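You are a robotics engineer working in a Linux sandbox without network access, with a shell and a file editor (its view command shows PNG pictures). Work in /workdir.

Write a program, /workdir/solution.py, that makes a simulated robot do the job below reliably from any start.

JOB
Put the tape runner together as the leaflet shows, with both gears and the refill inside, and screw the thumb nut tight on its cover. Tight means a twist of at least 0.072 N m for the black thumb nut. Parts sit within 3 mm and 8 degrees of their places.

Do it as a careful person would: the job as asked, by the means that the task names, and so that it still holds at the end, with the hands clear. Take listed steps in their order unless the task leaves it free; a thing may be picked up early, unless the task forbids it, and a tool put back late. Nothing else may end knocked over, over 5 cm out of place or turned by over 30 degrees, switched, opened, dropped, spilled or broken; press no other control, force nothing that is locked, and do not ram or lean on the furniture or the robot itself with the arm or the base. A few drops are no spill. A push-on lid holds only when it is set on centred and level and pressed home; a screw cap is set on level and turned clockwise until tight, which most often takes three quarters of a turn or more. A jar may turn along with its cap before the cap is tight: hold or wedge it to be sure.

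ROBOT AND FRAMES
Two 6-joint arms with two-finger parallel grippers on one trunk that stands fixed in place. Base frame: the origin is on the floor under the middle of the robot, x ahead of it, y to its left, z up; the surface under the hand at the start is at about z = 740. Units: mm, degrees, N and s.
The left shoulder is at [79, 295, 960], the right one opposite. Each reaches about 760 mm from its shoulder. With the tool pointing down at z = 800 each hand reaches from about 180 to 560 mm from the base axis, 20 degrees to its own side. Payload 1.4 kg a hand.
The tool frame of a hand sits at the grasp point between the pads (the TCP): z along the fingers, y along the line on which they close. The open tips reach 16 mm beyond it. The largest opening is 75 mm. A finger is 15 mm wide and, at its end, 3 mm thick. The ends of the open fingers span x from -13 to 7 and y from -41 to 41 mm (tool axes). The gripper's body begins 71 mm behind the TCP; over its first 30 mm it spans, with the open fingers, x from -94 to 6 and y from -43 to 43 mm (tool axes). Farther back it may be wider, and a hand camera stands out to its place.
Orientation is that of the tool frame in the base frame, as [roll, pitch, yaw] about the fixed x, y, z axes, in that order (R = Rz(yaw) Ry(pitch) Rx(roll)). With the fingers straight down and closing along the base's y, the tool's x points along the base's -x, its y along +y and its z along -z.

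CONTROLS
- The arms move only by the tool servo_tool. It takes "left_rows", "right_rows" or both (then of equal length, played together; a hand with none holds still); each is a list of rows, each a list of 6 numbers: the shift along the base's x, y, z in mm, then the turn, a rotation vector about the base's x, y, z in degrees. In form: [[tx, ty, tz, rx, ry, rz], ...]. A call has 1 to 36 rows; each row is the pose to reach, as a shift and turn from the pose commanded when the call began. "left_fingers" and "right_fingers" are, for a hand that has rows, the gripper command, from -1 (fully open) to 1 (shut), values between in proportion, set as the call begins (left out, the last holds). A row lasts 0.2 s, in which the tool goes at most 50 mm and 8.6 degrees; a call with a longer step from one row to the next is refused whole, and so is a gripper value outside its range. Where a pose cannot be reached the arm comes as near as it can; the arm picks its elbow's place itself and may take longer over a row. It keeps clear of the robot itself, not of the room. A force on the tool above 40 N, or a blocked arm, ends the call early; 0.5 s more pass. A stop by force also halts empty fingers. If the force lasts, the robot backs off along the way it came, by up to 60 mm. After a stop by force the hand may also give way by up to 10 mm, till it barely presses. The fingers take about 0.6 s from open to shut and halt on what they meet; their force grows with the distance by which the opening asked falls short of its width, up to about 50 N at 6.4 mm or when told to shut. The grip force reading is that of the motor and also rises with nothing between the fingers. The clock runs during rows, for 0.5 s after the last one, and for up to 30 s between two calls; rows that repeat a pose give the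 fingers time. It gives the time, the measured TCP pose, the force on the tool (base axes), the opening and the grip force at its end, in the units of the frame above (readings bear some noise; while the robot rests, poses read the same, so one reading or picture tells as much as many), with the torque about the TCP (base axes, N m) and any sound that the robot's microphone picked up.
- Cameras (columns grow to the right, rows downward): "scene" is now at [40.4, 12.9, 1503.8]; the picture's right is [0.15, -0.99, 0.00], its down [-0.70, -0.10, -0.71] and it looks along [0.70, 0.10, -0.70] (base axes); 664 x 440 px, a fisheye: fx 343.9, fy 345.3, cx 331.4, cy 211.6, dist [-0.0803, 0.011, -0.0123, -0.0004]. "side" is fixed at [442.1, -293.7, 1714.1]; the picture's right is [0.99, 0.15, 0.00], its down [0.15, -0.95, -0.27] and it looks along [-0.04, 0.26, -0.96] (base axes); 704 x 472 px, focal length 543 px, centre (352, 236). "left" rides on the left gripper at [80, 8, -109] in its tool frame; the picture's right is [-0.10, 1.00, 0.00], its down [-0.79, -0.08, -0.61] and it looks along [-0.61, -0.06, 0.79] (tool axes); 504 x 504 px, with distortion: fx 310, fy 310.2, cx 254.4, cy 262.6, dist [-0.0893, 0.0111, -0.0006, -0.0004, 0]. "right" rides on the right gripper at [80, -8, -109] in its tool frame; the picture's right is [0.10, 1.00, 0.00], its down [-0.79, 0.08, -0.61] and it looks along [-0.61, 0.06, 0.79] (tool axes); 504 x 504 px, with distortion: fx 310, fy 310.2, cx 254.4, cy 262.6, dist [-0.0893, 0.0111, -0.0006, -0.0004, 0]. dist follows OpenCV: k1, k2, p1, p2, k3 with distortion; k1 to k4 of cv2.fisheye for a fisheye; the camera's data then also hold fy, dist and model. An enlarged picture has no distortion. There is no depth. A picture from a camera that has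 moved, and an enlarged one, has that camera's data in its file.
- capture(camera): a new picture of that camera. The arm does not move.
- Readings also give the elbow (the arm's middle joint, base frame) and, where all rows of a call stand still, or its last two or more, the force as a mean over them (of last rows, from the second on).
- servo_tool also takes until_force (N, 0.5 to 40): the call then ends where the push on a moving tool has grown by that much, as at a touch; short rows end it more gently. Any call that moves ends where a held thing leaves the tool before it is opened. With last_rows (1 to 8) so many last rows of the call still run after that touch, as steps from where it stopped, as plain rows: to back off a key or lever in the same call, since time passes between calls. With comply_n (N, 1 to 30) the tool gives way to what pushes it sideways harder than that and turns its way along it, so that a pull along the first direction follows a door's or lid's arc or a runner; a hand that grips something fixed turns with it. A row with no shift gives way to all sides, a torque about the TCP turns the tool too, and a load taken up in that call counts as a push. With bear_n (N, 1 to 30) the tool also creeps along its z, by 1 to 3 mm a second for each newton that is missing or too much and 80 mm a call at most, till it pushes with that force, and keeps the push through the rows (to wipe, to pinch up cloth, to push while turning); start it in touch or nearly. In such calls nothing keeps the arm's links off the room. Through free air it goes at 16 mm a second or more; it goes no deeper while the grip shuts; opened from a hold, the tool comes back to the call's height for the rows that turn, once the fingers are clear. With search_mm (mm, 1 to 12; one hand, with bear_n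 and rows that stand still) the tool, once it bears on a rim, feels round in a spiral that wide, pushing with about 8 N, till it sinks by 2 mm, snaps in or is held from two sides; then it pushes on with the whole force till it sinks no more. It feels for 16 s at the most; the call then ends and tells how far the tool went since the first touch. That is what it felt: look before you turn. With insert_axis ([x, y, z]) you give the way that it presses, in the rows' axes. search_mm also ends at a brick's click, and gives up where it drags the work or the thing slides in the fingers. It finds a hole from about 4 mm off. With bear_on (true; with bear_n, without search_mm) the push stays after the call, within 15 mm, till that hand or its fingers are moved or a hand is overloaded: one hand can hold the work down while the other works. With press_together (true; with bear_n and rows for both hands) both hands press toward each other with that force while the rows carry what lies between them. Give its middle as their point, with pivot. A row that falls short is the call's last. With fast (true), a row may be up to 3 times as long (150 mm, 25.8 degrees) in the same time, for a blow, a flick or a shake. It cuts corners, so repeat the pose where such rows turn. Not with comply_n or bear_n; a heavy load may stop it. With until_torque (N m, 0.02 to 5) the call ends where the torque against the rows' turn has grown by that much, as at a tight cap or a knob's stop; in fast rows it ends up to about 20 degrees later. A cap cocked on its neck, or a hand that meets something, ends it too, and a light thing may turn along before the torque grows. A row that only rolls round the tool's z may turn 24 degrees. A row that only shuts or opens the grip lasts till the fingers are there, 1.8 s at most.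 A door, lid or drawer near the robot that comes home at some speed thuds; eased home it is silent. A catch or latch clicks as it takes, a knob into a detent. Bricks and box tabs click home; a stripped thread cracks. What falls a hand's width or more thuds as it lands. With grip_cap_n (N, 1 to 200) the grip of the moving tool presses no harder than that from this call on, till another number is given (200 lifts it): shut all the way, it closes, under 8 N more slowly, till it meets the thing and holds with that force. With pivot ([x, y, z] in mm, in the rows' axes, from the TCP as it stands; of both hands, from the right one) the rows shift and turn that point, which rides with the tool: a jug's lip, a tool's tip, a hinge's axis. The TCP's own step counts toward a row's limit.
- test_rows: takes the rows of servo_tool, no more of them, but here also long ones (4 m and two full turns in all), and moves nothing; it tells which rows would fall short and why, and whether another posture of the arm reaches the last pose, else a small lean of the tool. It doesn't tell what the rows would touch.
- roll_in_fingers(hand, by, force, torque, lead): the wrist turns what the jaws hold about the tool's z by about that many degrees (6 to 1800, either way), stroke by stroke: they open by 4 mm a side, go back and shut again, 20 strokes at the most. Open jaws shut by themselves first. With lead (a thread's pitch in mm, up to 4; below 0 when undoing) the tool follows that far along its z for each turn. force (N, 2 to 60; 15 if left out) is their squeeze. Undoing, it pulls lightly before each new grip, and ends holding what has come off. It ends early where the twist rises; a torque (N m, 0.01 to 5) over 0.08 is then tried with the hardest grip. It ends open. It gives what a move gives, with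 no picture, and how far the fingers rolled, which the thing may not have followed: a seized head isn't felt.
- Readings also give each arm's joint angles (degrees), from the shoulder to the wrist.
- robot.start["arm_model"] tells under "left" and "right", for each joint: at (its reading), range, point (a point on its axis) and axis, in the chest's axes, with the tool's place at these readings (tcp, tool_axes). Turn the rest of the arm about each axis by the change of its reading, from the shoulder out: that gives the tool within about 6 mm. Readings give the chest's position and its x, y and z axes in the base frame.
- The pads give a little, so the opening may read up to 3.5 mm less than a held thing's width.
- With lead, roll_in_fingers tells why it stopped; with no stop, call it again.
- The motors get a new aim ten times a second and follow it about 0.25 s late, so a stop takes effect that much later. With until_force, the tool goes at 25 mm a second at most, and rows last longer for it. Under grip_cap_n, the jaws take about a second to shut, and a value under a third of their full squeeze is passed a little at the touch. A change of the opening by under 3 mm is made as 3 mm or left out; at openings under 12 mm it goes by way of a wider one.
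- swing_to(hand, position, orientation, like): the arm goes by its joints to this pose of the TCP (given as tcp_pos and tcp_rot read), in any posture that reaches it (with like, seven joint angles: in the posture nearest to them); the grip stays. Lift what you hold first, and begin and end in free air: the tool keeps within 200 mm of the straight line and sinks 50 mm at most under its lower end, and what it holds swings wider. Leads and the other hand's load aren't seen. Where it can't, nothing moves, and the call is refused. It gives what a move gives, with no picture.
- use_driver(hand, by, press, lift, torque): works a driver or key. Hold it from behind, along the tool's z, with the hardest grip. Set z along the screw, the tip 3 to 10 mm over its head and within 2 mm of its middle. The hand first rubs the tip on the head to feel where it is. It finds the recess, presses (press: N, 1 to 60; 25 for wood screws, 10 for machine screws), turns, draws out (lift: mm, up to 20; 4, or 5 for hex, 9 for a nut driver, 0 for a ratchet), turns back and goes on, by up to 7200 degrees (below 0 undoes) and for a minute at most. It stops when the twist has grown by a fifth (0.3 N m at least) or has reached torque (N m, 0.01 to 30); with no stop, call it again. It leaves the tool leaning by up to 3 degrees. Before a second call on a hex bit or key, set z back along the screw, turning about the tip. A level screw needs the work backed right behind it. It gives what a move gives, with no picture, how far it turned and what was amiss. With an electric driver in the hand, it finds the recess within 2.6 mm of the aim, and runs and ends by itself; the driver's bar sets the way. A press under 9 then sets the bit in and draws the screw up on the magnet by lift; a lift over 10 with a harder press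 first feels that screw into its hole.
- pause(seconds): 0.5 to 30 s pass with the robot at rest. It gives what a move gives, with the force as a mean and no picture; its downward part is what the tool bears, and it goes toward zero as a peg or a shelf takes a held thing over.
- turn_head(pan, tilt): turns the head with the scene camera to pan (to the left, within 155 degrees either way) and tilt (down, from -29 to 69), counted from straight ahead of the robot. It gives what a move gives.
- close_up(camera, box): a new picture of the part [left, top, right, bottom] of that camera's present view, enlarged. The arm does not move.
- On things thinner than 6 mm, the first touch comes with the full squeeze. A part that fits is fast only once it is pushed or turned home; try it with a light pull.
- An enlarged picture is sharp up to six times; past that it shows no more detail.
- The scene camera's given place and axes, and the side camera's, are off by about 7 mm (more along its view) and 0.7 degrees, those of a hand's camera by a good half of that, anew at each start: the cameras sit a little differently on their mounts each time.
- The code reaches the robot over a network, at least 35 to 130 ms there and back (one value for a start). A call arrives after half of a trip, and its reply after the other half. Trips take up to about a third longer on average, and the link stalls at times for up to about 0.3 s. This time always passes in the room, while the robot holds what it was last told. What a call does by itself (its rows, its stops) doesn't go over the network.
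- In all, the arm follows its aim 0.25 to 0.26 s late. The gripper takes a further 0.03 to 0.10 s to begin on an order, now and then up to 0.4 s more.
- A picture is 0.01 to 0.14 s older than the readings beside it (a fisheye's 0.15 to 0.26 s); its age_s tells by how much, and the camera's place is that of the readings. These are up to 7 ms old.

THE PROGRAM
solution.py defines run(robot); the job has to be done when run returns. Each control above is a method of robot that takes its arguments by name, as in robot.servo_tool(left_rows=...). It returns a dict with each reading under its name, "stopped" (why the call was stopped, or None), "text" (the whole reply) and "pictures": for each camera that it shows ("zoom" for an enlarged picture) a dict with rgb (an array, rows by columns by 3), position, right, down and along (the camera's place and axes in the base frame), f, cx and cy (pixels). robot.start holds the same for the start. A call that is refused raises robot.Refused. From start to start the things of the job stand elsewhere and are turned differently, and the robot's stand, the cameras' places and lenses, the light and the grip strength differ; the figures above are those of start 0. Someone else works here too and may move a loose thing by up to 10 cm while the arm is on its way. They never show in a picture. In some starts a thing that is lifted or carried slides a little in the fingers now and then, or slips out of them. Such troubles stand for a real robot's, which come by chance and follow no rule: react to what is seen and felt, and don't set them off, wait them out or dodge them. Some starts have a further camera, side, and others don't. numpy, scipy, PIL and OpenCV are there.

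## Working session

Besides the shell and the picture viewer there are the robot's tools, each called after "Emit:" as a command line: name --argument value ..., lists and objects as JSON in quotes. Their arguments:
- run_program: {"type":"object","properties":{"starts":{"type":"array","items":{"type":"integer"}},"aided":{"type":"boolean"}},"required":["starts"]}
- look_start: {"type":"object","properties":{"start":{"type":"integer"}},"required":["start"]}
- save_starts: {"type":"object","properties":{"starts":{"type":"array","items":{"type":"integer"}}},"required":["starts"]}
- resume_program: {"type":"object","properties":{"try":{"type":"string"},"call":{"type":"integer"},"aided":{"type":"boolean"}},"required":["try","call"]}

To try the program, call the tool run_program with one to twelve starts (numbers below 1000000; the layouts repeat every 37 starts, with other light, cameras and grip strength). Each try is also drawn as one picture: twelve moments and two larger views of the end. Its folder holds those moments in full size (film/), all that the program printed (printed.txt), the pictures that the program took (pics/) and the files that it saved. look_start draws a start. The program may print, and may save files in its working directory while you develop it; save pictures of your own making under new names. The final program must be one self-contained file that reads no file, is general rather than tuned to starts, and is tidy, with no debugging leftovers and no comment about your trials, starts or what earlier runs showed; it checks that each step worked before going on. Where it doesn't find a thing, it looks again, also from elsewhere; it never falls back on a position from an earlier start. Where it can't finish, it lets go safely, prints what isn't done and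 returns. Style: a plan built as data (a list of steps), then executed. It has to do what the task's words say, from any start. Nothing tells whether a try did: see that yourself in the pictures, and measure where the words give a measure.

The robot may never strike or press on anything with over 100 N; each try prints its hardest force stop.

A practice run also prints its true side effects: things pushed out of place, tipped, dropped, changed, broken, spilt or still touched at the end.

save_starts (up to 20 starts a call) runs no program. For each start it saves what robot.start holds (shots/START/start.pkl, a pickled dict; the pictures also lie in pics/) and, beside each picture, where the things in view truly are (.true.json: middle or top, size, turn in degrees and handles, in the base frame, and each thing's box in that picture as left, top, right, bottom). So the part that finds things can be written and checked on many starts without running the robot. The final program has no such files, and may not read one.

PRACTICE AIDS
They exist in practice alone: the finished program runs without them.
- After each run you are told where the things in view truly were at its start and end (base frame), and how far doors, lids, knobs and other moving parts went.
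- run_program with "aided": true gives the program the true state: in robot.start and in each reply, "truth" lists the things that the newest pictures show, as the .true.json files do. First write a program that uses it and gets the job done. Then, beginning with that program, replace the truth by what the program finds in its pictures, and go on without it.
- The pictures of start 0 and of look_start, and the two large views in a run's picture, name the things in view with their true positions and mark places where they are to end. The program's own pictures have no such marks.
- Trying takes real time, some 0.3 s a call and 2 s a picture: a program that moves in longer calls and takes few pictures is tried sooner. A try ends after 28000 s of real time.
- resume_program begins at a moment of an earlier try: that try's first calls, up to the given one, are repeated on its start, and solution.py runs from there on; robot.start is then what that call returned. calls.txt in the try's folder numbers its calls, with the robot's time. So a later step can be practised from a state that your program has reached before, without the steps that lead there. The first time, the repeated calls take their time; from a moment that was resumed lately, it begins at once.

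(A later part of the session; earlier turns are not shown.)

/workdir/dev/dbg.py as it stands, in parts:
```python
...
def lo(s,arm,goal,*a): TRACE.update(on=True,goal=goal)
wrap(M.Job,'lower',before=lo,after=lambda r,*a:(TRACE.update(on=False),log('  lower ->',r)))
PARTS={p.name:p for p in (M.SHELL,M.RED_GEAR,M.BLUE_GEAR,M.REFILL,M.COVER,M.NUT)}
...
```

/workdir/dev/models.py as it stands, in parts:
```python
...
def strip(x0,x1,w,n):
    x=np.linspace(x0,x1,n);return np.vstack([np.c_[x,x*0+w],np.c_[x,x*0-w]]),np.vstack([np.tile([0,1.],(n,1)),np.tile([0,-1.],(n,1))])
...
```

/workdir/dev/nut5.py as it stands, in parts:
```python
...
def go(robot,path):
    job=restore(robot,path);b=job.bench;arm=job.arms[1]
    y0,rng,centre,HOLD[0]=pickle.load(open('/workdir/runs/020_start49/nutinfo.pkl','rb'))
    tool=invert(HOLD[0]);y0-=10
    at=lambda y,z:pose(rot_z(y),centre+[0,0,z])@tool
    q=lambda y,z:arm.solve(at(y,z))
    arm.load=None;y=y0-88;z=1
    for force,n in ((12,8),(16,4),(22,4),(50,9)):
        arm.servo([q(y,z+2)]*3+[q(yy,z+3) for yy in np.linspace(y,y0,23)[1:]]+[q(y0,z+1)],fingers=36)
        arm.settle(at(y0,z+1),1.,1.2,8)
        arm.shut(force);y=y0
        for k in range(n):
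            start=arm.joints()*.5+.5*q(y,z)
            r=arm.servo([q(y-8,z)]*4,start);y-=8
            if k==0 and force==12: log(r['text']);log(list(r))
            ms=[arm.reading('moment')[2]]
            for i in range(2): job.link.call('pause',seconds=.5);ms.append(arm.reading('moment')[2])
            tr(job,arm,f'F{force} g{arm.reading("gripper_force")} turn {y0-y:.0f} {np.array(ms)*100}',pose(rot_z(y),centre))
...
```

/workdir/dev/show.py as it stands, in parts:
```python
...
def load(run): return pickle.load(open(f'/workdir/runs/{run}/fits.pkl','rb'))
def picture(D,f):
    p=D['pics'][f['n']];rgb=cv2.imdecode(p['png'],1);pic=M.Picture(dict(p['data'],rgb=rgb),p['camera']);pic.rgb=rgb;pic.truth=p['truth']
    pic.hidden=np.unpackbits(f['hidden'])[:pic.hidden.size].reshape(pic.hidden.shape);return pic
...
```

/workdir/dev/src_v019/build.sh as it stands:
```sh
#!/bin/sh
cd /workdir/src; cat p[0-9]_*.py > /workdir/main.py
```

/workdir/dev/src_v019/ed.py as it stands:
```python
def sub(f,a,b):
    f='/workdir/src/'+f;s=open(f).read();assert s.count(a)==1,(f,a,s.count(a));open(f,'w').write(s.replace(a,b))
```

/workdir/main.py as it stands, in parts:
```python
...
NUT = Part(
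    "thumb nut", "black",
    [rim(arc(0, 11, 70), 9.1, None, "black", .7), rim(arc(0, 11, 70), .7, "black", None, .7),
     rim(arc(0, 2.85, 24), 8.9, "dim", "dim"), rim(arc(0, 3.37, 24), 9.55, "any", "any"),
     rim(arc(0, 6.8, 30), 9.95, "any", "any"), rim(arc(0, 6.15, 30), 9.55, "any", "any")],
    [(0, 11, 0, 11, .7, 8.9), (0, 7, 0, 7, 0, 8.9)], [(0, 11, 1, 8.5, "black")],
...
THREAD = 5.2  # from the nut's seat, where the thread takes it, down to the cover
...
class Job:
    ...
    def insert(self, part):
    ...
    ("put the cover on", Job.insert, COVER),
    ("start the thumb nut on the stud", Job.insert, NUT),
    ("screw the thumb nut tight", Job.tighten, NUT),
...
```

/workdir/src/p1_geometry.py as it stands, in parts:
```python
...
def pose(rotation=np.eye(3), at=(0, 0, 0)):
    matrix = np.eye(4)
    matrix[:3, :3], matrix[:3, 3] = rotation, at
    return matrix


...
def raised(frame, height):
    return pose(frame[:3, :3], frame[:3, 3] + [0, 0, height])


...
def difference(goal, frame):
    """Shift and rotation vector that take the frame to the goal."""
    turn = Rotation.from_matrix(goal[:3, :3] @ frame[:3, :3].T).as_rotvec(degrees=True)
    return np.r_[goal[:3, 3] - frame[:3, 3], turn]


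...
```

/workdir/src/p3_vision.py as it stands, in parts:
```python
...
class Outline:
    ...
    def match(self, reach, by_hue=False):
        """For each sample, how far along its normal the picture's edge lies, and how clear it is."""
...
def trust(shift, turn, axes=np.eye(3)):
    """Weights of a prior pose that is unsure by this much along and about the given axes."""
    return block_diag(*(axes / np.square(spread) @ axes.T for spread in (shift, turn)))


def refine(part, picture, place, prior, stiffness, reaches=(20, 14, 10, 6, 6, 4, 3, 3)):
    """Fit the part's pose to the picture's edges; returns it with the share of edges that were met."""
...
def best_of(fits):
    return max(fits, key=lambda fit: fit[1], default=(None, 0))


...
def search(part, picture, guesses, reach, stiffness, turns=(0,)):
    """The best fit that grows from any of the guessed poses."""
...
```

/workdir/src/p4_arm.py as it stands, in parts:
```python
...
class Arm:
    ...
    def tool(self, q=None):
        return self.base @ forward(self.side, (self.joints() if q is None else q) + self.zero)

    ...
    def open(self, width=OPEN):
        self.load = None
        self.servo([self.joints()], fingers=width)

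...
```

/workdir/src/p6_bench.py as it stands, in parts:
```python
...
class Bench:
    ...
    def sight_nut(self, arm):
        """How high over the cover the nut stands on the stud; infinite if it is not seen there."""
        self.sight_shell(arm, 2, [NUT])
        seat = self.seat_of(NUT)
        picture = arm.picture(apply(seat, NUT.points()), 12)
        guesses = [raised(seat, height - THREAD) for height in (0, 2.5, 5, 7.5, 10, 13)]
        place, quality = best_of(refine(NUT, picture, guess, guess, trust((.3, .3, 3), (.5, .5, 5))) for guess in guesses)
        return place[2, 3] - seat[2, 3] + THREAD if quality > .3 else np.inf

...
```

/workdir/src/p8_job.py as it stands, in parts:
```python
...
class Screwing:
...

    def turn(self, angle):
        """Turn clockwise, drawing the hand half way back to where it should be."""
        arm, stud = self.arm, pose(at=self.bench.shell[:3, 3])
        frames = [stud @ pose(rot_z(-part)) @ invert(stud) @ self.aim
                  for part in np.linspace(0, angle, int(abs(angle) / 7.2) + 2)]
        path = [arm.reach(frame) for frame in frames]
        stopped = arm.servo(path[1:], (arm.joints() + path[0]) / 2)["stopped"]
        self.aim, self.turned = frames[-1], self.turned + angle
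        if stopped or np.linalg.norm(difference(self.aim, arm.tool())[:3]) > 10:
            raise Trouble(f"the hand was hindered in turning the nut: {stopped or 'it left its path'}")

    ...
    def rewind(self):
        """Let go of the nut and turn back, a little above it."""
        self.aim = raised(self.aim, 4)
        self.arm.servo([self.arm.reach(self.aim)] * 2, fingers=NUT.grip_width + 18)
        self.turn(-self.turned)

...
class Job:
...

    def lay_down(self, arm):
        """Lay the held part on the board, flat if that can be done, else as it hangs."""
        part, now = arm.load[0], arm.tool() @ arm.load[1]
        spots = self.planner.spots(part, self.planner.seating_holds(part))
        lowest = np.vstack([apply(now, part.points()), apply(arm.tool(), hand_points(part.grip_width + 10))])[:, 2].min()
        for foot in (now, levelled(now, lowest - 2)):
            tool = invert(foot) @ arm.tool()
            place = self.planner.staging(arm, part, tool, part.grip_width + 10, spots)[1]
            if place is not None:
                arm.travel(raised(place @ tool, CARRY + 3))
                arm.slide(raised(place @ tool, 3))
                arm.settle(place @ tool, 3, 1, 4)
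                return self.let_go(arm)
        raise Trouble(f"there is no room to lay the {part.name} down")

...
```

View /workdir/v/f.png

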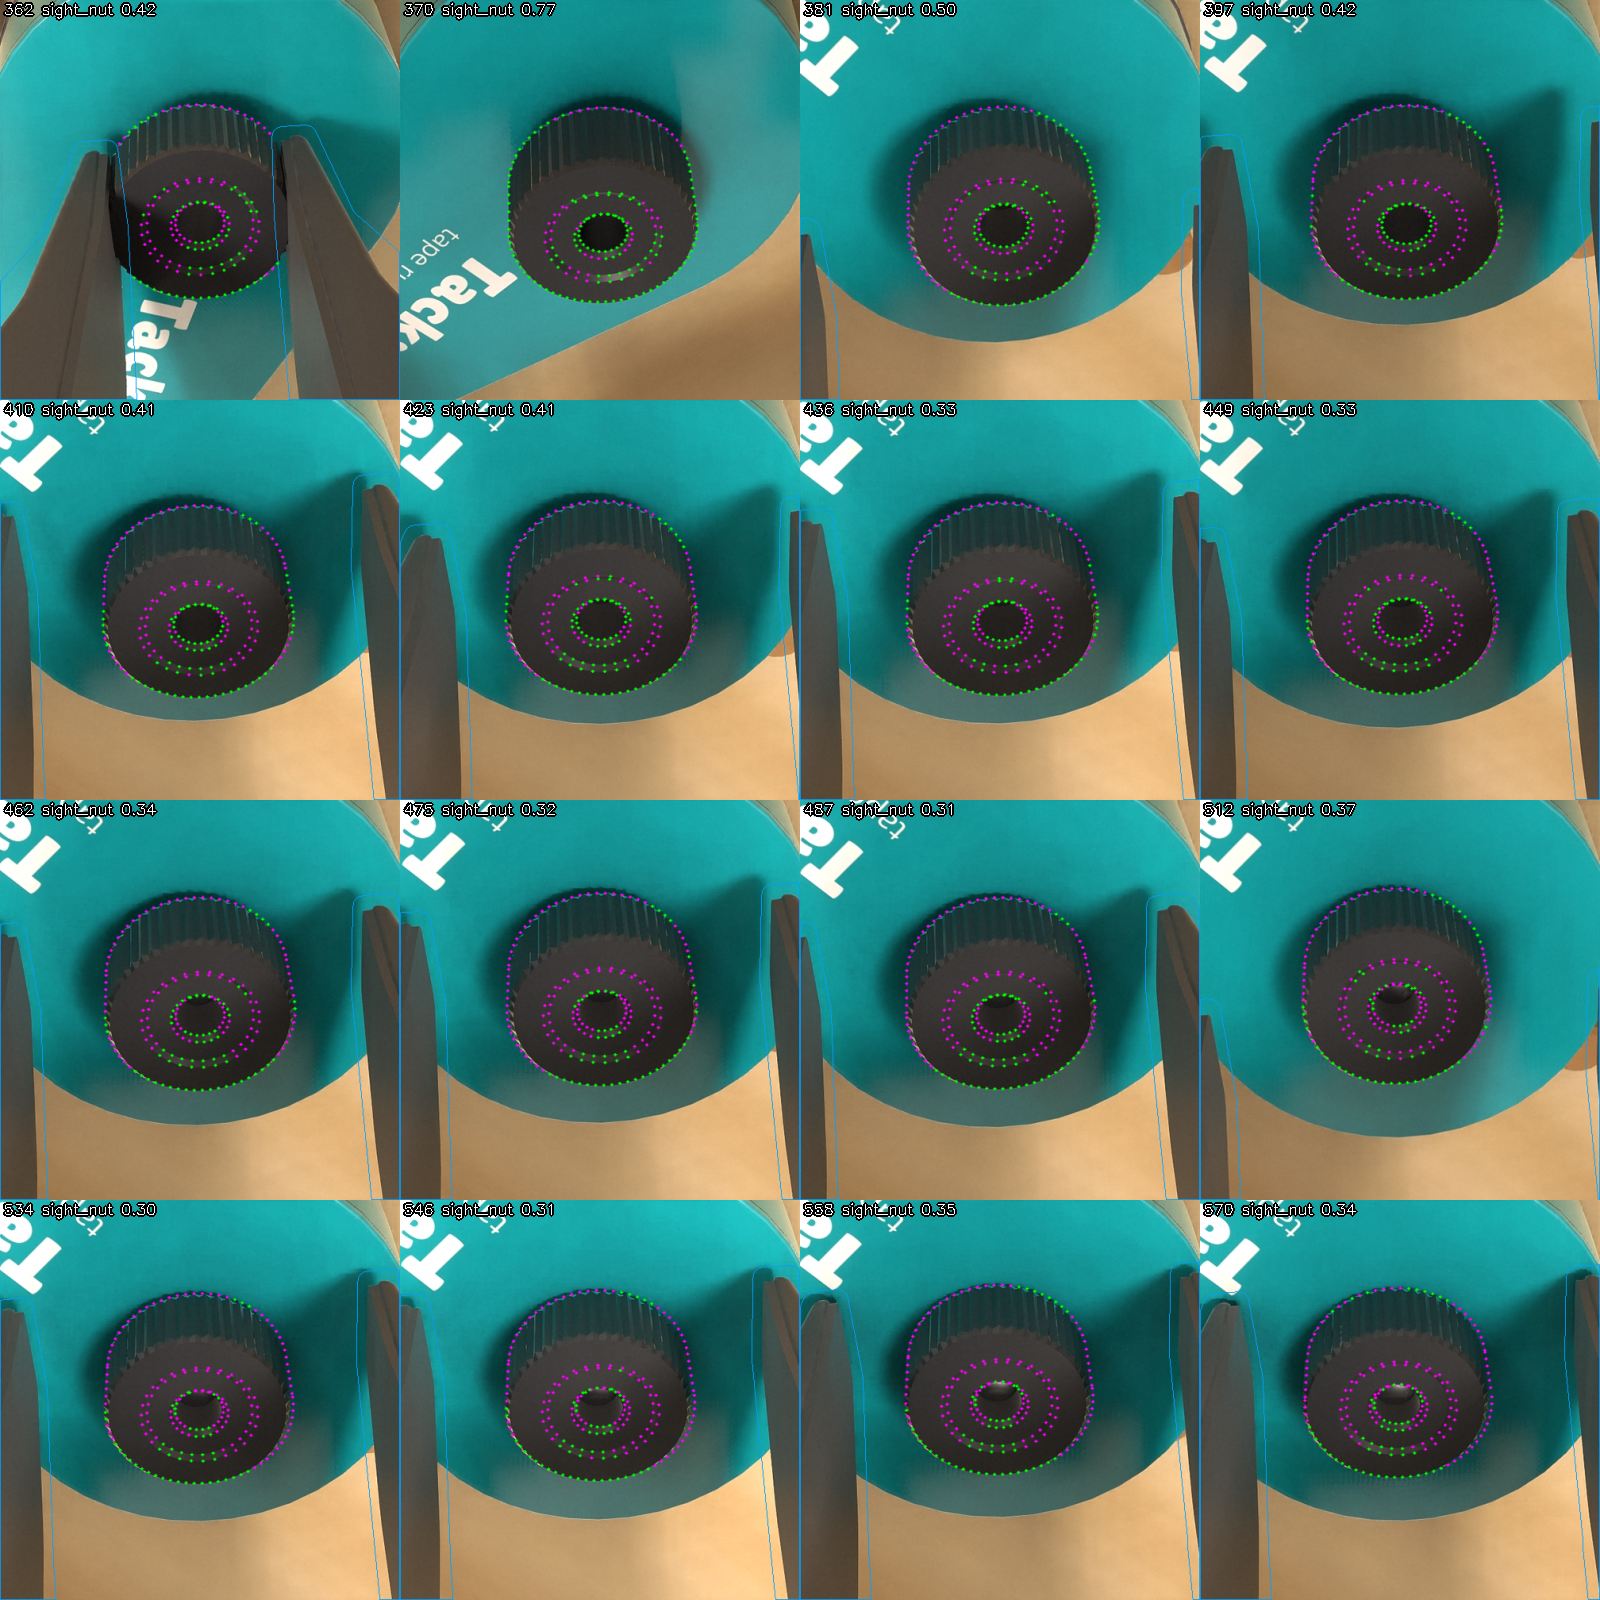

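```bash
cd /workdir; cat > dev/nut6.py <<'E'
import sys,time;sys.path.insert(0,'/workdir/dev')
from show import *
np.set_printoptions(precision=1,suppress=True)
for run in ['019_start39','019_start41','019_start45','019_start49','027_start39']:
    D=load(run)
    for f in D['fits']:
        if f['part']=='cover' and f['who'] in('is_seated','sight_shell') and f['fn']=='fit_near' and f['n']<362:
            pic=picture(D,f);pic.hidden[:]=0;seat=f['r'][0]@M.pose(at=(0,0,25-2.2))
            out=[]
            for lat in (.3,.6):
                gs=[M.raised(seat,h-M.THREAD) for h in (0,2.5,5,7.5,10,13)]
                p,q=M.best_of(M.refine(M.NUT,pic,g,g,M.trust((lat,lat,3),(.5,.5,5))) for g in gs)
                out.append((round(q,2),round(p[2,3]-seat[2,3]+M.THREAD,1)))
            print(run,f['n'],f['who'],out)
D=load('027_start39')
for f in D['fits']:
    if f['who']=='sight_nut':
        pic=picture(D,f);g0=f['a'][0];out=[]
        for lat in (.3,.6,1):
            p,q=M.refine(M.NUT,pic,g0,g0,M.trust((lat,lat,3),(.5,.5,5)))
            out.append((round(q,2),M.difference(p,f['r'][0])[:3]))
        print(f['n'],*out)
E
python3 dev/nut6.py; sed -n '/^\[487\]/,/^\[512\]/p' runs/027*/dbg.txt | cut -c1-140; sed -n 486,500p runs/027*/calls.txt | cut -c1-200
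```

```text
027_start39 338 sight_shell [(0.09, np.float64(7.4)), (0.09, np.float64(7.5))]
027_start39 342 sight_shell [(0.49, np.float64(13.5)), (0.68, np.float64(13.2))]
027_start39 361 sight_shell [(0.46, np.float64(4.0)), (0.48, np.float64(4.0))]
362 (0.42, array([0., 0., 0.])) (0.45, array([-0. , -0.1, -0.1])) (0.45, array([ 0. , -0.1, -0.2]))
370 (0.77, array([0., 0., 0.])) (0.77, array([-0.1,  0.1,  0.1])) (0.77, array([-0.1,  0.1,  0.2]))
381 (0.5, array([0., 0., 0.])) (0.53, array([ 0.2,  0.3, -0.5])) (0.52, array([ 0.3,  0.5, -0.9]))
397 (0.42, array([0., 0., 0.])) (0.41, array([-0.1,  0. ,  0.1])) (0.41, array([-0.1, -0. ,  0.1]))
410 (0.41, array([0., 0., 0.])) (0.42, array([ 0.1,  0.1, -0.1])) (0.42, array([ 0.2,  0.2, -0.3]))
423 (0.41, array([0., 0., 0.])) (0.43, array([ 0.1,  0.1, -0.2])) (0.44, array([ 0.3,  0.3, -0.5]))
436 (0.33, array([0., 0., 0.])) (0.35, array([ 0. ,  0.1, -0.1])) (0.36, array([ 0.1,  0.2, -0.3]))
449 (0.33, array([0., 0., 0.])) (0.34, array([ 0.1,  0.1, -0.2])) (0.35, array([ 0.2,  0.3, -0.5]))
462 (0.34, array([0., 0., 0.])) (0.34, array([ 0.1,  0.1, -0.1])) (0.35, array([ 0.2,  0.2, -0.3]))
475 (0.32, array([0., 0., 0.])) (0.34, array([-0. ,  0.2, -0.2])) (0.35, array([ 0. ,  0.3, -0.3]))
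487 (0.31, array([0., 0., 0.])) (0.31, array([-0.1, -0. ,  0.1])) (0.3, array([-0.1, -0.1,  0.2]))
512 (0.37, array([0., 0., 0.])) (0.4, array([ 0.1, -0. , -0.1])) (0.4, array([ 0.1, -0.1, -0.1]))
534 (0.3, array([0., 0., 0.])) (0.32, array([ 0.1, -0. , -0. ])) (0.34, array([ 0.2, -0. , -0.2]))
546 (0.31, array([0., 0., 0.])) (0.34, array([-0.1, -0.1,  0.1])) (0.4, array([-0.2, -0.9,  0.9]))
558 (0.35, array([0., 0., 0.])) (0.41, array([-0. , -0.2,  0.2])) (0.41, array([-0.2, -0.6,  0.6]))
570 (0.34, array([0., 0., 0.])) (0.39, array([ 0.1, -0.2,  0. ])) (0.45, array([-0.1, -0.7,  0.6]))
[487]   NUT h=2.3 q=0.31 ([432.0, 0.0, 776.0], -1.0, 0) ([431.0, -28.0, 760.0], -92.0, 0)
[489]   settle [ 0.3 -0.3  0.1 -0.2  0.1  0.1]
[489] HOLD l49/0
[490]   shut 21.0
[491]     twist 0.090  at 28 [0.6 2.  3.6] 21.0
[492]     twist 0.040  at 57 [1.2 0.7 3.9] 21.0
[493]     twist 0.090  at 85 [0.8 0.1 4. ] 21.0
[494]     twist 0.090  at 113 [-0.   0.9  2.4] 21.0
[495]     twist 0.060  at 142 [-0.1  0.7  2.5] 21.0
[496]     twist 0.070  at 170 [0.8 1.6 2.1] 21.0
[498] TROUBLE the hand was hindered in turning the nut: it left its path
[498] recover [] t=745
[501] tighten ['thumb nut'] t=752
[501]   SCREW left 180 lean 0
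[503]     twist 0.090  at 28 [6.2 4.  3.5] 75.0
[504]     twist 0.070  at 57 [2.9 0.8 2.6] 75.0
[505]     twist 0.060  at 85 [-0.4  0.3  1.3] 75.0
[506]     twist 0.070  at 113 [-1.4  2.8 -4. ] 75.0
[507]     twist 0.080  at 142 [-1.3  1.8 -2.2] 75.0
[508]     twist 0.000  at 170 [ 1.1  0.9 -1.5] 75.0
[511]   sight_shell cover q=1.00 [420.3   4.3 751.5] yaw -90.9 tilt 0.0 | true mid-est [11.1 -3.5 -0.3] yaw -91.0 tilt 0
[512]   NUT h=1.0 q=0.37 ([432.0, 0.0, 775.0], -172.0, 0) ([431.0, -27.0, 760.0], -91.0, 0)
486 567.8 s close_up
487 567.8 s close_up
488 568.7 s servo_tool
489 569.5 s servo_tool
490 571.4 s servo_tool
491 572.8 s servo_tool
492 574.1 s servo_tool
493 575.5 s servo_tool
494 576.8 s servo_tool
495 578.2 s servo_tool
496 579.5 s servo_tool
497 580.5 s servo_tool
498 585.8 s servo_tool
499 586.6 s servo_tool
500 587.8 s servo_tool
```

```bash
cd /workdir/src; cat > /tmp/e.py <<'E'
import sys;sys.path.insert(0,'/workdir/src')
from ed import sub
sub('p6_bench.py',"trust((.3, .3, 3), (.5, .5, 5))) for guess in guesses)\n        return place[2, 3] - seat[2, 3] + THREAD if quality > .3 else np.inf",
 "trust((.4, .4, 3), (.5, .5, 5))) for guess in guesses)\n        return place[2, 3] - seat[2, 3] + THREAD if quality > .19 else np.inf")
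sub('p8_job.py','''    def turn(self, angle):
        """Turn clockwise, drawing the hand half way back to where it should be."""''','''    def turn(self, angle, leeway=12):
        """Turn clockwise, drawing the hand half way back to where it should be."""''')
sub('p8_job.py',"arm.tool())[:3]) > 10:","arm.tool())[:3]) > leeway:")
sub('p8_job.py',"""fingers=NUT.grip_width + 18)
        self.turn(-self.turned)""","""fingers=NUT.grip_width + 30)
        self.turn(-self.turned, 20)""")
E
python3 /tmp/e.py; sh build.sh; cd ..; cat > dev/s.py <<'E'
"""s.py pattern: one-line-per-event digest of runs"""
import sys,glob,re
for r in sorted(glob.glob('/workdir/runs/'+sys.argv[1]+'*')):
    out=[];lo=None;tw=None
    try: F=open(r+'/dbg.txt')
    except: continue
    for l in F:
        m=re.match(r'\[(\d+)\]\s*(.*)',l)
        if not m:
            if 'Error' in l: out.append('!!'+l.strip())
            continue
        n,t=int(m[1]),m[2]
        if t.startswith('STATE'): out.append(f'OK@{n}\n     ');screw='start the thumb' in t
        elif t.startswith('TROUBLE'): out.append(f'[{n}]!{t[8:]}!')
        elif t.startswith('STOP'): out.append(f'[{n}]STOP({t[5:90]})')
        elif t.startswith('SOUND'): out.append(f'[{n}]{t[6:70]}')
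        elif t.startswith('lower ->'): out.append(f'lower{n-lo}{t[9]}')
        elif t.startswith('lower'): lo=n
        elif t.startswith('lay_down'): out.append('laydown')
        elif t.startswith('pick ['): out.append('pick-'+re.search(r"'(\w+)",t)[1])
        elif t.startswith('HOLD') and not screw: out.append(t[5:])
        elif t.startswith('shut') and not screw: out.append('w'+t[5:])
        elif t.startswith('NUT'): out.append(re.sub(r'NUT h=(\S+) q=0?(\S+).*',r'\1/\2',t))
        elif t.startswith('SCREW'): out.append('S'+t[6]+re.sub(r'\D+','/',t[7:]))
        elif t.startswith('TAKES') and 'False' in t: out.append(t)
        elif t.startswith('twist'):
            tw=t.split()[1]
            if '(4,)' in t: out.append('tw'+tw)
        elif t.startswith('TIGHT'): out.append('TIGHT-'+t.split()[-1])
        elif t.startswith('SURVEY') and not t.endswith('[]') or t.startswith('SCAN'): out.append(t)
        elif t.startswith('END'): out.append(f'END {n} {t[4:]}')
        elif t.startswith('prepare'): screw=False
        else: screw=globals().get('screw',False)
    print(r.split('/')[-1],' '.join(out))
E
python3 dev/s.py 027; cat > solution.py <<'E'
import sys; sys.path.insert(0,'/workdir/dev')
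from dbg import *
M.ATTEMPTS=4
E
```

```text
027_start39 pick-thumb l-9/0 w20.2 lower14T Sl/130/0 3.9/.42 4.6/.77 OK@370
      Sl/180/0 5.0/.50 4.4/.42 4.3/.41 3.9/.41 3.7/.33 3.2/.33 2.5/.34 2.1/.32 2.3/.31 [498]!the hand was hindered in turning the nut: it left its path! Sl/180/0 1.0/.37 tw0.140 1.5/.30 1.5/.31 0.4/.35 tw0.255 TIGHT-0.070 0.6/.34 OK@570
      END 573 t=1007
```

Emit:
run_program --starts '[82,15,4,6]' --aided true

```text
start 82: the program ran to its end; ended at 650 s after 547 calls; force stops 0; side effects: none; picture: runs/028_start82/film.png
truly, at the start (base frame, mm): large red gear middle [260.0, -14.0, 756.0], turned 30.0 degrees; small blue gear middle [229.0, -134.0, 756.0], turned -73.0 degrees; tape refill middle [437.0, 314.0, 754.0], turned -15.0 degrees; teal runner cover middle [459.0, -43.0, 758.0], turned -4.0 degrees; black thumb nut middle [306.0, 131.0, 754.0], turned 25.0 degrees; grey runner shell middle [380.0, 76.0, 762.0], turned -90.0 degrees; runner parts board middle [345.0, 80.0, 747.0], turned -90.0 degrees; tape runner leaflet middle [656.0, 148.0, 873.0], turned -90.0 degrees
truly, at the end (base frame, mm): large red gear middle [381.0, 102.0, 758.0], turned -51.0 degrees; small blue gear middle [380.0, 71.0, 758.0], turned 23.0 degrees; tape refill middle [380.0, 66.0, 760.0], turned -93.0 degrees; teal runner cover middle [380.0, 74.0, 760.0], turned -91.0 degrees; black thumb nut middle [381.0, 102.0, 774.0], turned 95.0 degrees; red foam heart middle [487.0, -489.0, 754.0], turned -90.0 degrees; foam sticker f middle [490.0, -423.0, 754.0], turned -90.0 degrees; foam sticker o middle [490.0, -555.0, 754.0], turned -90.0 degrees; foam sticker c middle [568.0, -489.0, 754.0], turned -90.0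 degrees; foam sticker p middle [568.0, -423.0, 754.0], turned -90.0 degrees; foam sticker n middle [568.0, -555.0, 754.0], turned -90.0 degrees; runner parts board middle [345.0, 80.0, 747.0], turned -90.0 degrees; grey runner shell middle [381.0, 74.0, 762.0], turned -91.0 degrees; foam sticker r middle [646.0, -423.0, 754.0], turned -90.0 degrees; foam sticker u middle [646.0, -489.0, 754.0], turned -90.0 degrees; blue foam flower middle [646.0, -555.0, 755.0], turned -90.0 degrees
The tape runner is together and its thumb nut is tight.

start 15: the program ran to its end; ended at 990 s after 876 calls; force stops 0; side effects: none; picture: runs/028_start15/film.png
truly, at the start (base frame, mm): large red gear middle [410.0, 95.0, 756.0], turned -123.0 degrees; small blue gear middle [390.0, -288.0, 747.0], turned -12.0 degrees; tape refill middle [621.0, 132.0, 754.0], turned 92.0 degrees; teal runner cover middle [572.0, -240.0, 758.0], turned 34.0 degrees; black thumb nut middle [462.0, -31.0, 754.0], turned 63.0 degrees; runner parts board middle [495.0, -20.0, 747.0], turned -90.0 degrees; grey runner shell middle [530.0, -24.0, 762.0], turned -90.0 degrees
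truly, at the end (base frame, mm): large red gear middle [532.0, 1.0, 758.0], turned -80.0 degrees; small blue gear middle [530.0, -30.0, 758.0], turned 101.0 degrees; tape refill middle [530.0, -35.0, 760.0], turned -92.0 degrees; teal runner cover middle [530.0, -27.0, 760.0], turned -91.0 degrees; black thumb nut middle [531.0, 1.0, 774.0], turned 37.0 degrees; foam sticker f middle [640.0, -523.0, 754.0], turned -90.0 degrees; red foam heart middle [637.0, -589.0, 754.0], turned -90.0 degrees
Trying to screw the thumb nut tight: the fingers missed the thumb nut.
The tape runner is together and its thumb nut is tight.

start 4: the program ran to its end; ended at 992 s after 891 calls; force stops 0; side effects: none; picture: runs/028_start4/film.png
truly, at the start (base frame, mm): large red gear middle [416.0, 164.0, 756.0], turned -86.0 degrees; small blue gear middle [388.0, 13.0, 756.0], turned -145.0 degrees; tape refill middle [556.0, 297.0, 754.0], turned 114.0 degrees; teal runner cover middle [622.0, -13.0, 758.0], turned -110.0 degrees; black thumb nut middle [538.0, -35.0, 754.0], turned 10.0 degrees; runner parts board middle [495.0, 80.0, 747.0], turned -90.0 degrees; grey runner shell middle [530.0, 76.0, 762.0], turned -90.0 degrees; foam sticker f middle [640.0, -423.0, 754.0], turned -90.0 degrees; red foam heart middle [637.0, -489.0, 754.0], turned -90.0 degrees
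truly, at the end (base frame, mm): large red gear middle [445.0, 277.0, 758.0], turned -168.0 degrees; small blue gear middle [430.0, 303.0, 758.0], turned 114.0 degrees; tape refill middle [428.0, 308.0, 760.0], turned 118.0 degrees; teal runner cover middle [431.0, 301.0, 760.0], turned 119.0 degrees; black thumb nut middle [445.0, 277.0, 777.0], turned 156.0 degrees; grey runner shell middle [431.0, 301.0, 762.0], turned 119.0 degrees; red foam heart middle [637.0, -489.0, 754.0], turned -90.0 degrees; foam sticker f middle [640.0, -423.0, 754.0], turned -90.0 degrees; foam sticker o middle [640.0, -555.0, 754.0], turned -90.0 degrees
Trying to start the thumb nut on the stud: the thumb nut is not where it was seen.
Trying to start the thumb nut on the stud: a pose is beyond the left arm's reach.
Trying to screw the thumb nut tight: the thumb nut is not on the stud.
Trying to screw the thumb nut tight: a pose is beyond the left arm's reach.
Trying to screw the thumb nut tight: the thumb nut would not go on.
Trying to screw the thumb nut tight: the thumb nut would not go on.
Not done: screw the thumb nut tight.

start 6: the program ran to its end; ended at 642 s after 538 calls; force stops 0; side effects: none; picture: runs/028_start6/film.png
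truly, at the start (base frame, mm): large red gear middle [322.0, 101.0, 756.0], turned -138.0 degrees; small blue gear middle [252.0, 13.0, 751.0], turned -95.0 degrees; tape refill middle [456.0, 157.0, 754.0], turned -120.0 degrees; teal runner cover middle [528.0, -100.0, 757.0], turned 110.0 degrees; black thumb nut middle [368.0, 46.0, 754.0], turned -127.0 degrees; runner parts board middle [395.0, 30.0, 747.0], turned -90.0 degrees; grey runner shell middle [430.0, 26.0, 762.0], turned -90.0 degrees
truly, at the end (base frame, mm): large red gear middle [432.0, 50.0, 758.0], turned 180.0 degrees; small blue gear middle [431.0, 19.0, 758.0], turned 176.0 degrees; tape refill middle [431.0, 14.0, 760.0], turned -93.0 degrees; teal runner cover middle [431.0, 22.0, 760.0], turned -91.0 degrees; black thumb nut middle [432.0, 50.0, 774.0], turned -87.0 degrees; foam sticker f middle [540.0, -473.0, 754.0], turned -90.0 degrees; red foam heart middle [537.0, -539.0, 754.0], turned -90.0 degrees; foam sticker o middle [540.0, -605.0, 754.0], turned -90.0 degrees; foam sticker p middle [618.0, -473.0, 754.0], turned -90.0 degrees; foam sticker c middle [618.0, -539.0, 754.0], turned -90.0 degrees; foam sticker n middle [618.0, -605.0, 754.0], turned -90.0 degrees
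The tape runner is together and its thumb nut is tight.
```

```bash
cd /workdir; python3 dev/s.py 028; cp main.py solution.py.bak
```

```text
028_start15 OK@83
      pick-red l29/14 w12.2 lower32T OK@146
      pick-blue r-90/20 w10.8 lower13T OK@199
      pick-refill l-78/50 w35.6 laydown pick-refill l-101/14 w36.0 lower16T OK@283
      pick-cover r33/10 w53.6 laydown pick-cover l-128/14 w53.3 lower10T OK@360
      pick-thumb l2/20 w20.2 lower10T Sl/60/18 4.9/.51 5.3/.58 OK@403
      Sl/60/20 5.0/.76 4.9/.65 5.1/.63 5.0/.72 4.9/.69 [465]!the fingers missed the thumb nut! Sl/60/20 4.9/.74 4.6/.71 4.4/.70 4.4/.65 4.1/.65 3.9/.64 4.5/.58 4.2/.59 4.1/.56 4.1/.61 3.9/.61 4.6/.49 3.7/.62 3.5/.68 3.6/.62 3.2/.67 3.5/.65 3.1/.61 3.0/.50 3.0/.62 3.2/.61 2.4/.65 2.5/.58 1.5/.67 2.4/.63 2.3/.64 2.0/.56 2.3/.57 2.0/.57 1.9/.56 3.2/.41 2.2/.53 1.8/.58 1.4/.53 1.4/.57 1.2/.50 1.1/.51 0.9/.52 0.9/.49 0.8/.62 tw0.285 TIGHT-0.060 0.8/.57 OK@872
      END 876 t=1840
028_start4 OK@64
      pick-red l2/0 w13.0 lower15T OK@111
      pick-blue l-1/0 w10.8 laydown pick-blue l-75/0 w10.5 lower16T OK@177
      pick-refill l-76/10 w36.3 laydown pick-refill l-90/10 w36.6 lower27T OK@259
      pick-cover r62/50 w53.6 laydown pick-cover l-90/10 w53.6 lower10T OK@337
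      [342]!the thumb nut is not where it was seen! pick-thumb l6/10 w21.1 lower20T Sl/130/10 inf/.05 8.4/.20 TAKES False lower13T Sl/130/4 [431]!a pose is beyond the left arm's reach! 4.3/.28 OK@439
      Sl/180/10 4.2/.21 inf/.07 [467]!the thumb nut is not on the stud! inf/.09 pick-thumb lower39F Sl/130/9 inf/.10 8.9/.21 TAKES False lower7T Sl/130/8 inf/.08 inf/.06 TAKES False lower12T Sl/130/2 [615]!a pose is beyond the left arm's reach! inf/.09 pick-thumb lower10T Sl/130/18 7.0/.35 11.3/.25 TAKES False lower8T Sl/130/18 9.3/.31 12.7/.38 TAKES False lower14T Sl/130/18 8.6/.48 inf/.12 TAKES False [745]!the thumb nut would not go on! laydown pick-thumb lower14T Sl/130/9 inf/.10 11.8/.63 TAKES False lower17T Sl/130/8 10.9/.40 inf/.13 TAKES False lower12T Sl/130/8 9.1/.50 inf/.11 TAKES False [877]!the thumb nut would not go on! laydown END 891 t=2059
028_start6 OK@65
      pick-red l0/0 w13.2 lower22T OK@118
      pick-blue l-165/29 w10.4 laydown pick-blue l-150/0 w10.8 lower18T OK@196
      pick-refill l-120/0 w36.8 lower14T OK@240
      pick-cover l-50/45 w53.4 laydown pick-cover l30/0 w53.4 lower11T OK@312
      pick-thumb l-5/0 w20.4 lower11T Sl/130/0 5.5/.31 5.2/.71 OK@359
      Sl/180/0 3.9/.38 4.3/.34 4.5/.33 3.8/.24 3.9/.30 3.1/.32 2.8/.24 2.6/.27 2.5/.24 1.8/.25 1.5/.26 1.3/.27 1.0/.28 tw0.203 TIGHT-0.040 0.5/.29 OK@535
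      END 538 t=1172
028_start82 OK@69
      pick-red l43/0 w12.9 lower22T OK@124
      pick-blue r42/14 w10.4 lower12T OK@167
      pick-refill l-14/0 w36.6 lower39F lower14T OK@262
      pick-cover l-3/10 w53.6 lower12T OK@306
      pick-thumb l-33/0 w20.4 lower15T Sl/130/0 4.4/.47 4.8/.79 OK@359
      Sl/180/0 5.1/.49 4.9/.44 4.7/.41 4.3/.44 3.7/.39 3.0/.40 2.9/.40 2.4/.41 2.0/.40 1.4/.42 1.2/.37 0.8/.42 0.7/.42 tw0.297 TIGHT-0.055 0.4/.41 OK@544
      END 547 t=1106
```

```bash
cd /workdir; sed -n '/STATE put the cover/,$p' runs/028_start4/dbg.txt | sed 's/| true mid-est/| T/; s/  */ /g' | cut -c1-150 | head -130
```

```text
[337] STATE put the cover on
[337] insert ['thumb nut'] t=425
[337] fetch ['thumb nut'] t=425
[337] locate ['thumb nut'] t=425
[337] plans 38 [('right', 30, 20, 0, False), ('right', 45, 20, 0, False)]
[342] inspect thumb nut q=0.00 [530. -27.5 749. ] yaw -6.3 tilt 0.5 | T [-64. 23.5 0.6] yaw 8.0 tilt 0
[342] TROUBLE the thumb nut is not where it was seen
[342] recover [] t=432
[344] insert ['thumb nut'] t=433
[344] fetch ['thumb nut'] t=433
[344] locate ['thumb nut'] t=433
[350] identify thumb nut q=0.89 [458.8 3.2 749. ] yaw 5.5 tilt 0.6 | T [ 7.2 -7.2 0.6] yaw 8.0 tilt 0
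[350] SURVEY ((0, 58),) []
[350] plans 66 [('left', 30, 10, 0, True), ('left', -105, 10, 0, True)]
[354] inspect thumb nut q=0.94 [457.3 0.9 749.6] yaw 5.5 tilt 0.9 | T [ 8.7 -4.9 -0.1] yaw 8.0 tilt 0
[354] pick ['thumb nut'] t=445
[354] plans 67 [('left', 0, 10, 0, True), ('left', 15, 10, 0, True)]
[359] pick thumb nut q=0.85 [456.7 -0. 749.7] yaw 5.5 tilt 0.3 | T [ 9.4 -4. -0.2] yaw 8.0 tilt 0
[363] settle [-1.8 0.5 -2.2 0.1 0.1 -0.1]
[365] settle [-0.2 -0.8 -0.6 -0.1 -0.1 -0.1]
[365] HOLD l6/10
[366] shut 21.1
[369] sight_load thumb nut q=0.79 [455.2 1.2 792.3] yaw 5.4 tilt 0.4 | T [ 9.8 -5.1 1.2] yaw 8.0 tilt 0
[369] in hand [ 3.3 -0.4 18.8] up [-9.5 0. ] x -0.0
[369] line_up ['left'] t=463
[371] sight_shell cover q=0.95 [522.3 107.9 751.4] yaw -88.2 tilt 0.0 | T [ 6.9 -4.1 -0.2] yaw -89.0 tilt 0
[374] sight_load thumb nut q=0.80 [523. 110. 783.5] yaw 72.0 tilt 0.2 | T [ 7. -5. 1.1] yaw 75.0 tilt 1
[374] in hand [ 3.3 -0.4 18.9] up [-9.5 0.1] x -0.0
[375] sight_shell cover q=0.98 [521.8 108.3 751.1] yaw -88.7 tilt 0.0 | T [ 7.6 -4.4 0.1] yaw -89.0 tilt 0
[375] lower ['left'] t=474
[376] nudge [-1.1 -1.4 -3. -0.1 -0.1 -0.6] -> [0.8 1.8 8.2 0.2 0.2 0.4] [ 0.7 -0.7 -0.4]
[377] nudge [-0.6 -1.6 -1.9 -0.2 -0.2 -0.3] -> [-1.2 2.2 2.3 0.3 0.6 0.3] [ 1.2 0.1 -0.9]
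[378] nudge [ 1. -1.9 3.2 -0.3 -0.5 -0.2] -> [-0.9 0.7 2. -0. 0.4 -0.1] [ 3.6 -1.2 -0.9]
[379] nudge [ 0.8 -0.6 3.4 0. -0.3 0.1] -> [-1. -0.4 3.2 -0.1 0.1 -0.1] [13.2 -3.8 -1.7]
[380] nudge [ 0.8 0.3 2.4 0.1 -0.1 0.1] -> [-1.2 -0.3 3.6 -0. 0.2 -0.3] [ 0.4 0.4 -1.8]
[381] nudge [ 1. 0.3 2.1 0. -0.2 0.2] -> [-1.3 -0.3 5.8 -0. 0.3 -0.5] [-4.5 0.8 -2.4]
[382] nudge [ 1.1 0.3 0.2 0. -0.3 0.4] -> [-0.9 -0.1 6.2 0. 0.2 -0.2] [ 3.9 -1.1 -0.7]
[383] nudge [ 0.8 0.1 -0.2 -0. -0.1 0.2] -> [-0.9 -0.2 6.4 0. 0.1 -0.2] [-2.2 0.5 -1.5]
[383] settle [ 0.9 0.2 -0.4 -0. -0.1 0.2]
[384] nudge [ 0.4 0.1 -3. -0. -0.1 0.1] -> [-0.7 -0.3 7.4 0. 0.1 -0.2] [-3.1 1.5 -1.3]
[385] nudge [ 0.3 0.1 -3. -0. -0.1 0.1] -> [-1.3 0. 5.7 0. 0.1 0. ] [-3.4 0.2 1.3]
[386] nudge [ 0.6 -0. -3. -0. -0.1 -0. ] -> [-0.8 0.2 5.5 -0. 0.1 0. ] [-0.5 -0.5 3.3]
[387] nudge [ 0.4 -0.1 -2.9 0. -0. -0. ] -> [-0.8 0.2 5.5 -0. 0.1 0. ] [ 0.9 -0.1 1.6]
[388] nudge [-1.9 0.7 0. 0. -0. 1. ] -> [-1.1 0.4 5.3 -0.1 -0.2 0.2] [ 3.2 -2. 3.2]
[389] nudge [ 4.3 -2.5 0. 0. 0.1 -2. ] -> [ 0.2 -0. 5.4 0.1 0.3 -0.6] [-1.4 0.5 1. ]
[390] nudge [-3.3 4. 0. -0. -0.1 0.7] -> [-0.3 0.2 4.1 -0. -0.2 -0.6] [10.4 -5.3 1.7]
[391] nudge [ 2. -5.4 0. 0. 0. 2. ] -> [-0.2 -0.4 3.6 0.3 0.3 0.6] [-3.8 2.9 1.6]
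[392] nudge [ 0.1 6.3 0. -0.1 -0.1 -2.5] -> [-0.2 0.1 3.6 0.1 -0.1 -0.6] [ 5.8 -3.5 1.8]
[393] nudge [-2.3 -6.3 0. -0. 0. 0.1] -> [-0.9 -0.7 3.1 0.1 -0.1 -0.6] [-0.2 0.9 1.4]
[394] nudge [ 0.4 0.4 -2.3 -0.1 0. 0.3] -> [-0.9 -0.7 2.9 0.1 -0.1 -0.6] [-3.2 0.1 1.2]
[395] nudge [1.8 3. 6.4 0. 0. 0.9] -> [-0.4 -0.1 3.5 0.2 0.1 -0.4] [-9. 3. -0.5]
[395] lower -> True
[395] thread_takes ['left'] t=554
[395] SCREW left 130 lean 10
[396] twist 0.050 at 30 [ 6. -1.5 1.9] 19.8
[397] twist 0.070 at 60 [6.1 3. 2.3] 19.8
[398] twist 0.070 at 90 [4.4 2.4 1.6] 19.8
[399] twist 0.050 at 120 [2. 1.1 1.2] 19.8
[400] sight_shell cover q=0.09 [522.4 107.7 751.2] yaw -88.7 tilt 0.0 | T [ 7. -6.8 7. ] yaw -99.0 tilt 6
[401] NUT h=inf q=0.05 ([533.0, 102.0, 783.0], -27.0, 6) ([530.0, 73.0, 767.0], -99.0, 6)
[407] settle [ 2.6 -1.2 3.6 -0.3 -0.6 -0.1]
[408] sight_shell cover q=0.25 [524.2 107.6 751.3] yaw -88.7 tilt 0.0 | T [ 2.2 -6.8 5.9] yaw -98.0 tilt 5
[409] NUT h=8.4 q=0.20 ([529.0, 102.0, 783.0], -27.0, 5) ([527.0, 73.0, 766.0], -98.0, 5)
[409] TAKES False
[410] line_up ['left'] t=605
[413] sight_shell cover q=0.01 [522.1 108.3 751.2] yaw -88.6 tilt 0.0 | T [-37.8 64.5 16. ] yaw 22.0 tilt 7
[416] sight_load thumb nut q=0.30 [522.7 108.1 782.8] yaw 71.1 tilt 0.9 | T [ 6.3 -4.1 -0.2] yaw 92.0 tilt 7
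[416] sight_load thumb nut q=0.58 [523. 108.8 782.6] yaw 77.2 tilt 6.1 | T [ 6.2 -4.4 -0.1] yaw 92.0 tilt 7
[416] in hand [ 1.9 -0.5 19.3] up [-3.6 0.2] x 6.1
[417] sight_shell cover q=0.05 [521.8 108.3 751.2] yaw -88.7 tilt 0.0 | T [32.6 35.6 10. ] yaw 21.0 tilt 7
[417] lower ['left'] t=641
[418] nudge [-0.4 1.2 -2.3 -4.9 1.9 -5. ] -> [-1.6 -1.4 5.4 1.2 -0.3 0.8] [-9.8 2.8 0.1]
[419] nudge [ 1.3 1.2 0.5 -1. 0.2 -0.7] -> [ 0.2 -0.6 6.8 0.5 -0.1 0.1] [-8.6 2. -1.1]
[420] nudge [-0.2 0.5 -0.7 -0.4 0.1 -0.1] -> [ 0.2 -0.5 5.4 -0.2 -0. 0.2] [ 3.7 -1.4 -0.6]
[420] settle [-0.2 0.5 0.6 0.2 0. -0.2]
[421] nudge [-0.1 0.2 -3. 0.1 0. -0.1] -> [ 0.3 -0.3 5.5 -0.2 -0. -0.3] [-3.6 0.7 -0.3]
[422] nudge [-0.1 0.2 -3. 0.1 0. 0.1] -> [ 0.4 -0.2 5. -0.2 -0. -0.3] [ 3.6 -2. 1.9]
[423] nudge [-0.2 0.1 -3. 0.1 0. 0.1] -> [ 0.3 -0.2 4.1 -0.2 -0.1 -0.1] [ 3.5 -1.2 3.3]
[424] nudge [-0.1 0.1 -3. 0.1 0. 0. ] -> [-0.3 -0.3 3.3 -0.3 -0. -0.1] [ 2.8 -1.5 3.6]
[425] nudge [-2. 0.8 0. 0.1 0. 1. ] -> [-0.5 -0.3 3.2 -0.5 -0.5 0.4] [ 2.5 -0.9 3.8]
[426] nudge [ 4.2 -2.3 0. 0.1 0.1 -2.1] -> [ 0.8 -0.7 4.3 -0.3 0.1 -0.7] [ 6.3 -1.8 2.6]
[427] nudge [-3.5 4.2 0. 0.1 -0. 0.7] -> [-0.3 -0.1 3.2 -0.5 -0.5 -0.6] [ 3. -1.2 3.7]
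[428] nudge [ 2. -5.3 0. 0.1 0.1 2. ] -> [ 1.6 -1.5 4.6 -0.4 0.2 1.6] [ 9. -3.2 2.7]
[429] nudge [-0.4 6.5 0. 0.1 -0. -2.8] -> [-0.1 -0.3 3. -0.4 -0. -0.8] [-10.9 3.6 2.2]
[430] nudge [-0.6 -3.2 5.7 0. 0. 0.9] -> [ 1.2 -1. 4.8 -0.4 -0.2 -0.3] [11. -4.3 1.2]
[430] lower -> True
[430] thread_takes ['left'] t=685
[430] SCREW left 130 lean 4
[431] twist -0.020 at 30 [-1. 1.9 -0.1] 19.8
[431] TROUBLE a pose is beyond the left arm's reach
[431] recover [] t=692
[434] insert ['thumb nut'] t=696
[438] sight_shell cover q=0.15 [520.8 109.3 751.1] yaw -88.7 tilt 0.0 | T [34.5 26.5 6.1] yaw 8.0 tilt 7
[439] NUT h=4.3 q=0.28 ([527.0, 103.0, 782.0], 58.0, 7) ([556.0, 108.0, 766.0], 8.0, 7)
[439] SEATED thumb nut True
[439] STATE start the thumb nut on the stud
[439] tighten ['thumb nut'] t=699
[439] SCREW left 180 lean 10
[441] twist 0.030 at 28 [-1.5 -0.8 -1.6] 74.7
[442] twist 0.100 at 57 [1.1 0.1 2.7] 74.7
[443] twist 0.040 at 85 [1.2 1.8 0.6] 74.7
[444] twist 0.080 at 113 [1.2 0.3 1.6] 74.7
[445] twist 0.070 at 142 [ 0.9 -0. 1.9] 74.7
[446] twist 0.060 at 170 [ 1.3 0.6 -0.1] 74.7
[449] sight_shell cover q=0.12 [521.4 109.3 751.3] yaw -88.7 tilt 0.0 | T [34. 26.5 5.9] yaw 8.0 tilt 7
[450] NUT h=4.2 q=0.21 ([527.0, 103.0, 782.0], 58.0, 7) ([556.0, 108.0, 766.0], 8.0, 7)
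[456] settle [-0.3 -1. 1. 0. 0.1 -0.2]
[456] HOLD l71/10
[457] shut 19.8
[458] twist 0.070 at 28 [-0.4 2.9 -1.9] 19.8
[459] twist 0.070 at 57 [-1.9 1.9 -1.8] 19.8
[460] twist 0.000 at 85 [-0.3 2. -1.2] 19.8
[461] twist 0.080 at 113 [ 0.3 -0.1 -0.8] 19.8
[462] twist 0.040 at 142 [ 1.1 -0.7 -1.3] 19.8
[463] twist 0.090 at 170 [ 1.8 0.3 -1.7] 19.8
[466] sight_shell cover q=0.06 [521.7 108.1 751.2] yaw -88.7 tilt 0.0 | T [-16.3 -3.2 -0. ] yaw -143.0 tilt 0
[467] NUT h=inf q=0.07 ([529.0, 94.0, 779.0], -121.0, 0) ([506.0, 77.0, 760.0], -143.0, 0)
[467] TROUBLE the thumb nut is not on the stud
[467] recover [] t=771
[470] tighten ['thumb nut'] t=773
[470] insert ['thumb nut'] t=773
[474] sight_shell cover q=0.08 [522.1 108. 751.2] yaw -88.6 tilt 0.0 | T [-16.8 -3.2 -0. ] yaw -143.0 tilt 0
[475] NUT h=inf q=0.09 ([529.0, 94.0, 779.0], -121.0, 0) ([506.0, 77.0, 760.0], -143.0, 0)
[475] SEATED thumb nut False
[475] fetch ['thumb nut'] t=777
[475] locate ['thumb nut'] t=777
[483] identify thumb nut q=0.82 [538.4 103.8 749. ] yaw 21.8 tilt 0.7 | T [-9.3 -9.8 25.5] yaw -121.0 tilt 0
[483] SURVEY ((0, 58),) []
[483] plans 0 []
[487] inspect thumb nut q=0.36 [523.9 100.8 770.9] yaw 24.5 tilt 1.2 | T [ 5.2 -6.8 3.6] yaw -121.0 tilt 0
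```

```bash
cd /workdir; python3 dev/show.py 028_start4 64 371 375 400 408 438 466 474; cat dev/lag1.py | head -50
```

```text
from nut1 import *
def go(robot,path):
    job=restore(robot,path);b=job.bench;arm=job.arms[1]
    y0,rng,centre,HOLD[0]=pickle.load(open('/workdir/runs/020_start49/nutinfo.pkl','rb'))
    tool=invert(HOLD[0]);y0-=10
    at=lambda y,z,x=0,yy=0:pose(rot_z(y),centre+[x,yy,z])@tool
    arm.load=None
    cmd=[arm.read_pose()];D=[]
    def to(frames,tag,**k):
        qs=[arm.solve(f) for f in frames]
        rows=[difference(forward(-1,q),cmd[0]).tolist() for q in qs]
        r=job.link.call('servo_tool',right_rows=rows,**k);cmd[0]=forward(-1,qs[-1])
        qm=inverse(-1,arm.read_pose());D.append((tag,qs[-1],qm,arm.reading('ft_force'),arm.reading('moment')));pickle.dump(D,open('lag.pkl','wb'))
    y=bearing((arm.tool()@HOLD[0])[:,0]);y=y0-(y0-y)%360
    to([at(y,2)],'open',right_fingers=0.)
    to([at(y,25)]*2,'up')
    to([at(yy,25) for yy in np.linspace(y,y0,16)[1:]],'home')
    for rep in range(2):
        for k in range(8): to([at(y0-22*k-d,25) for d in (7.3,14.6,22)],'fwd')
        for k in range(8): to([at(y0-176+22*k+d,25) for d in (7.3,14.6,22)],'back')
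    to([at(y0-d,25) for d in np.linspace(8,88,11)],'mid');y=y0-88
    centre=centre+[-25,-15,0];to([at(y,25)]*2,'in')
    for z in list(range(26,38))+list(range(36,24,-1))+list(range(28,38,3))+list(range(34,24,-3)): to([at(y,z)],'z')
    for x in list(np.arange(.5,4,.5))+list(np.arange(3,-3,-.5)): to([at(y,25,x)],'x')
    for x in list(np.arange(.5,4,.5))+list(np.arange(3,-3,-.5)): to([at(y,25,-2.5,x)],'y')
    pickle.dump(D,open('lag.pkl','wb'))
def run(robot): guarded(lambda:go(robot,'/workdir/runs/022_start49/state_421.pkl'))
```

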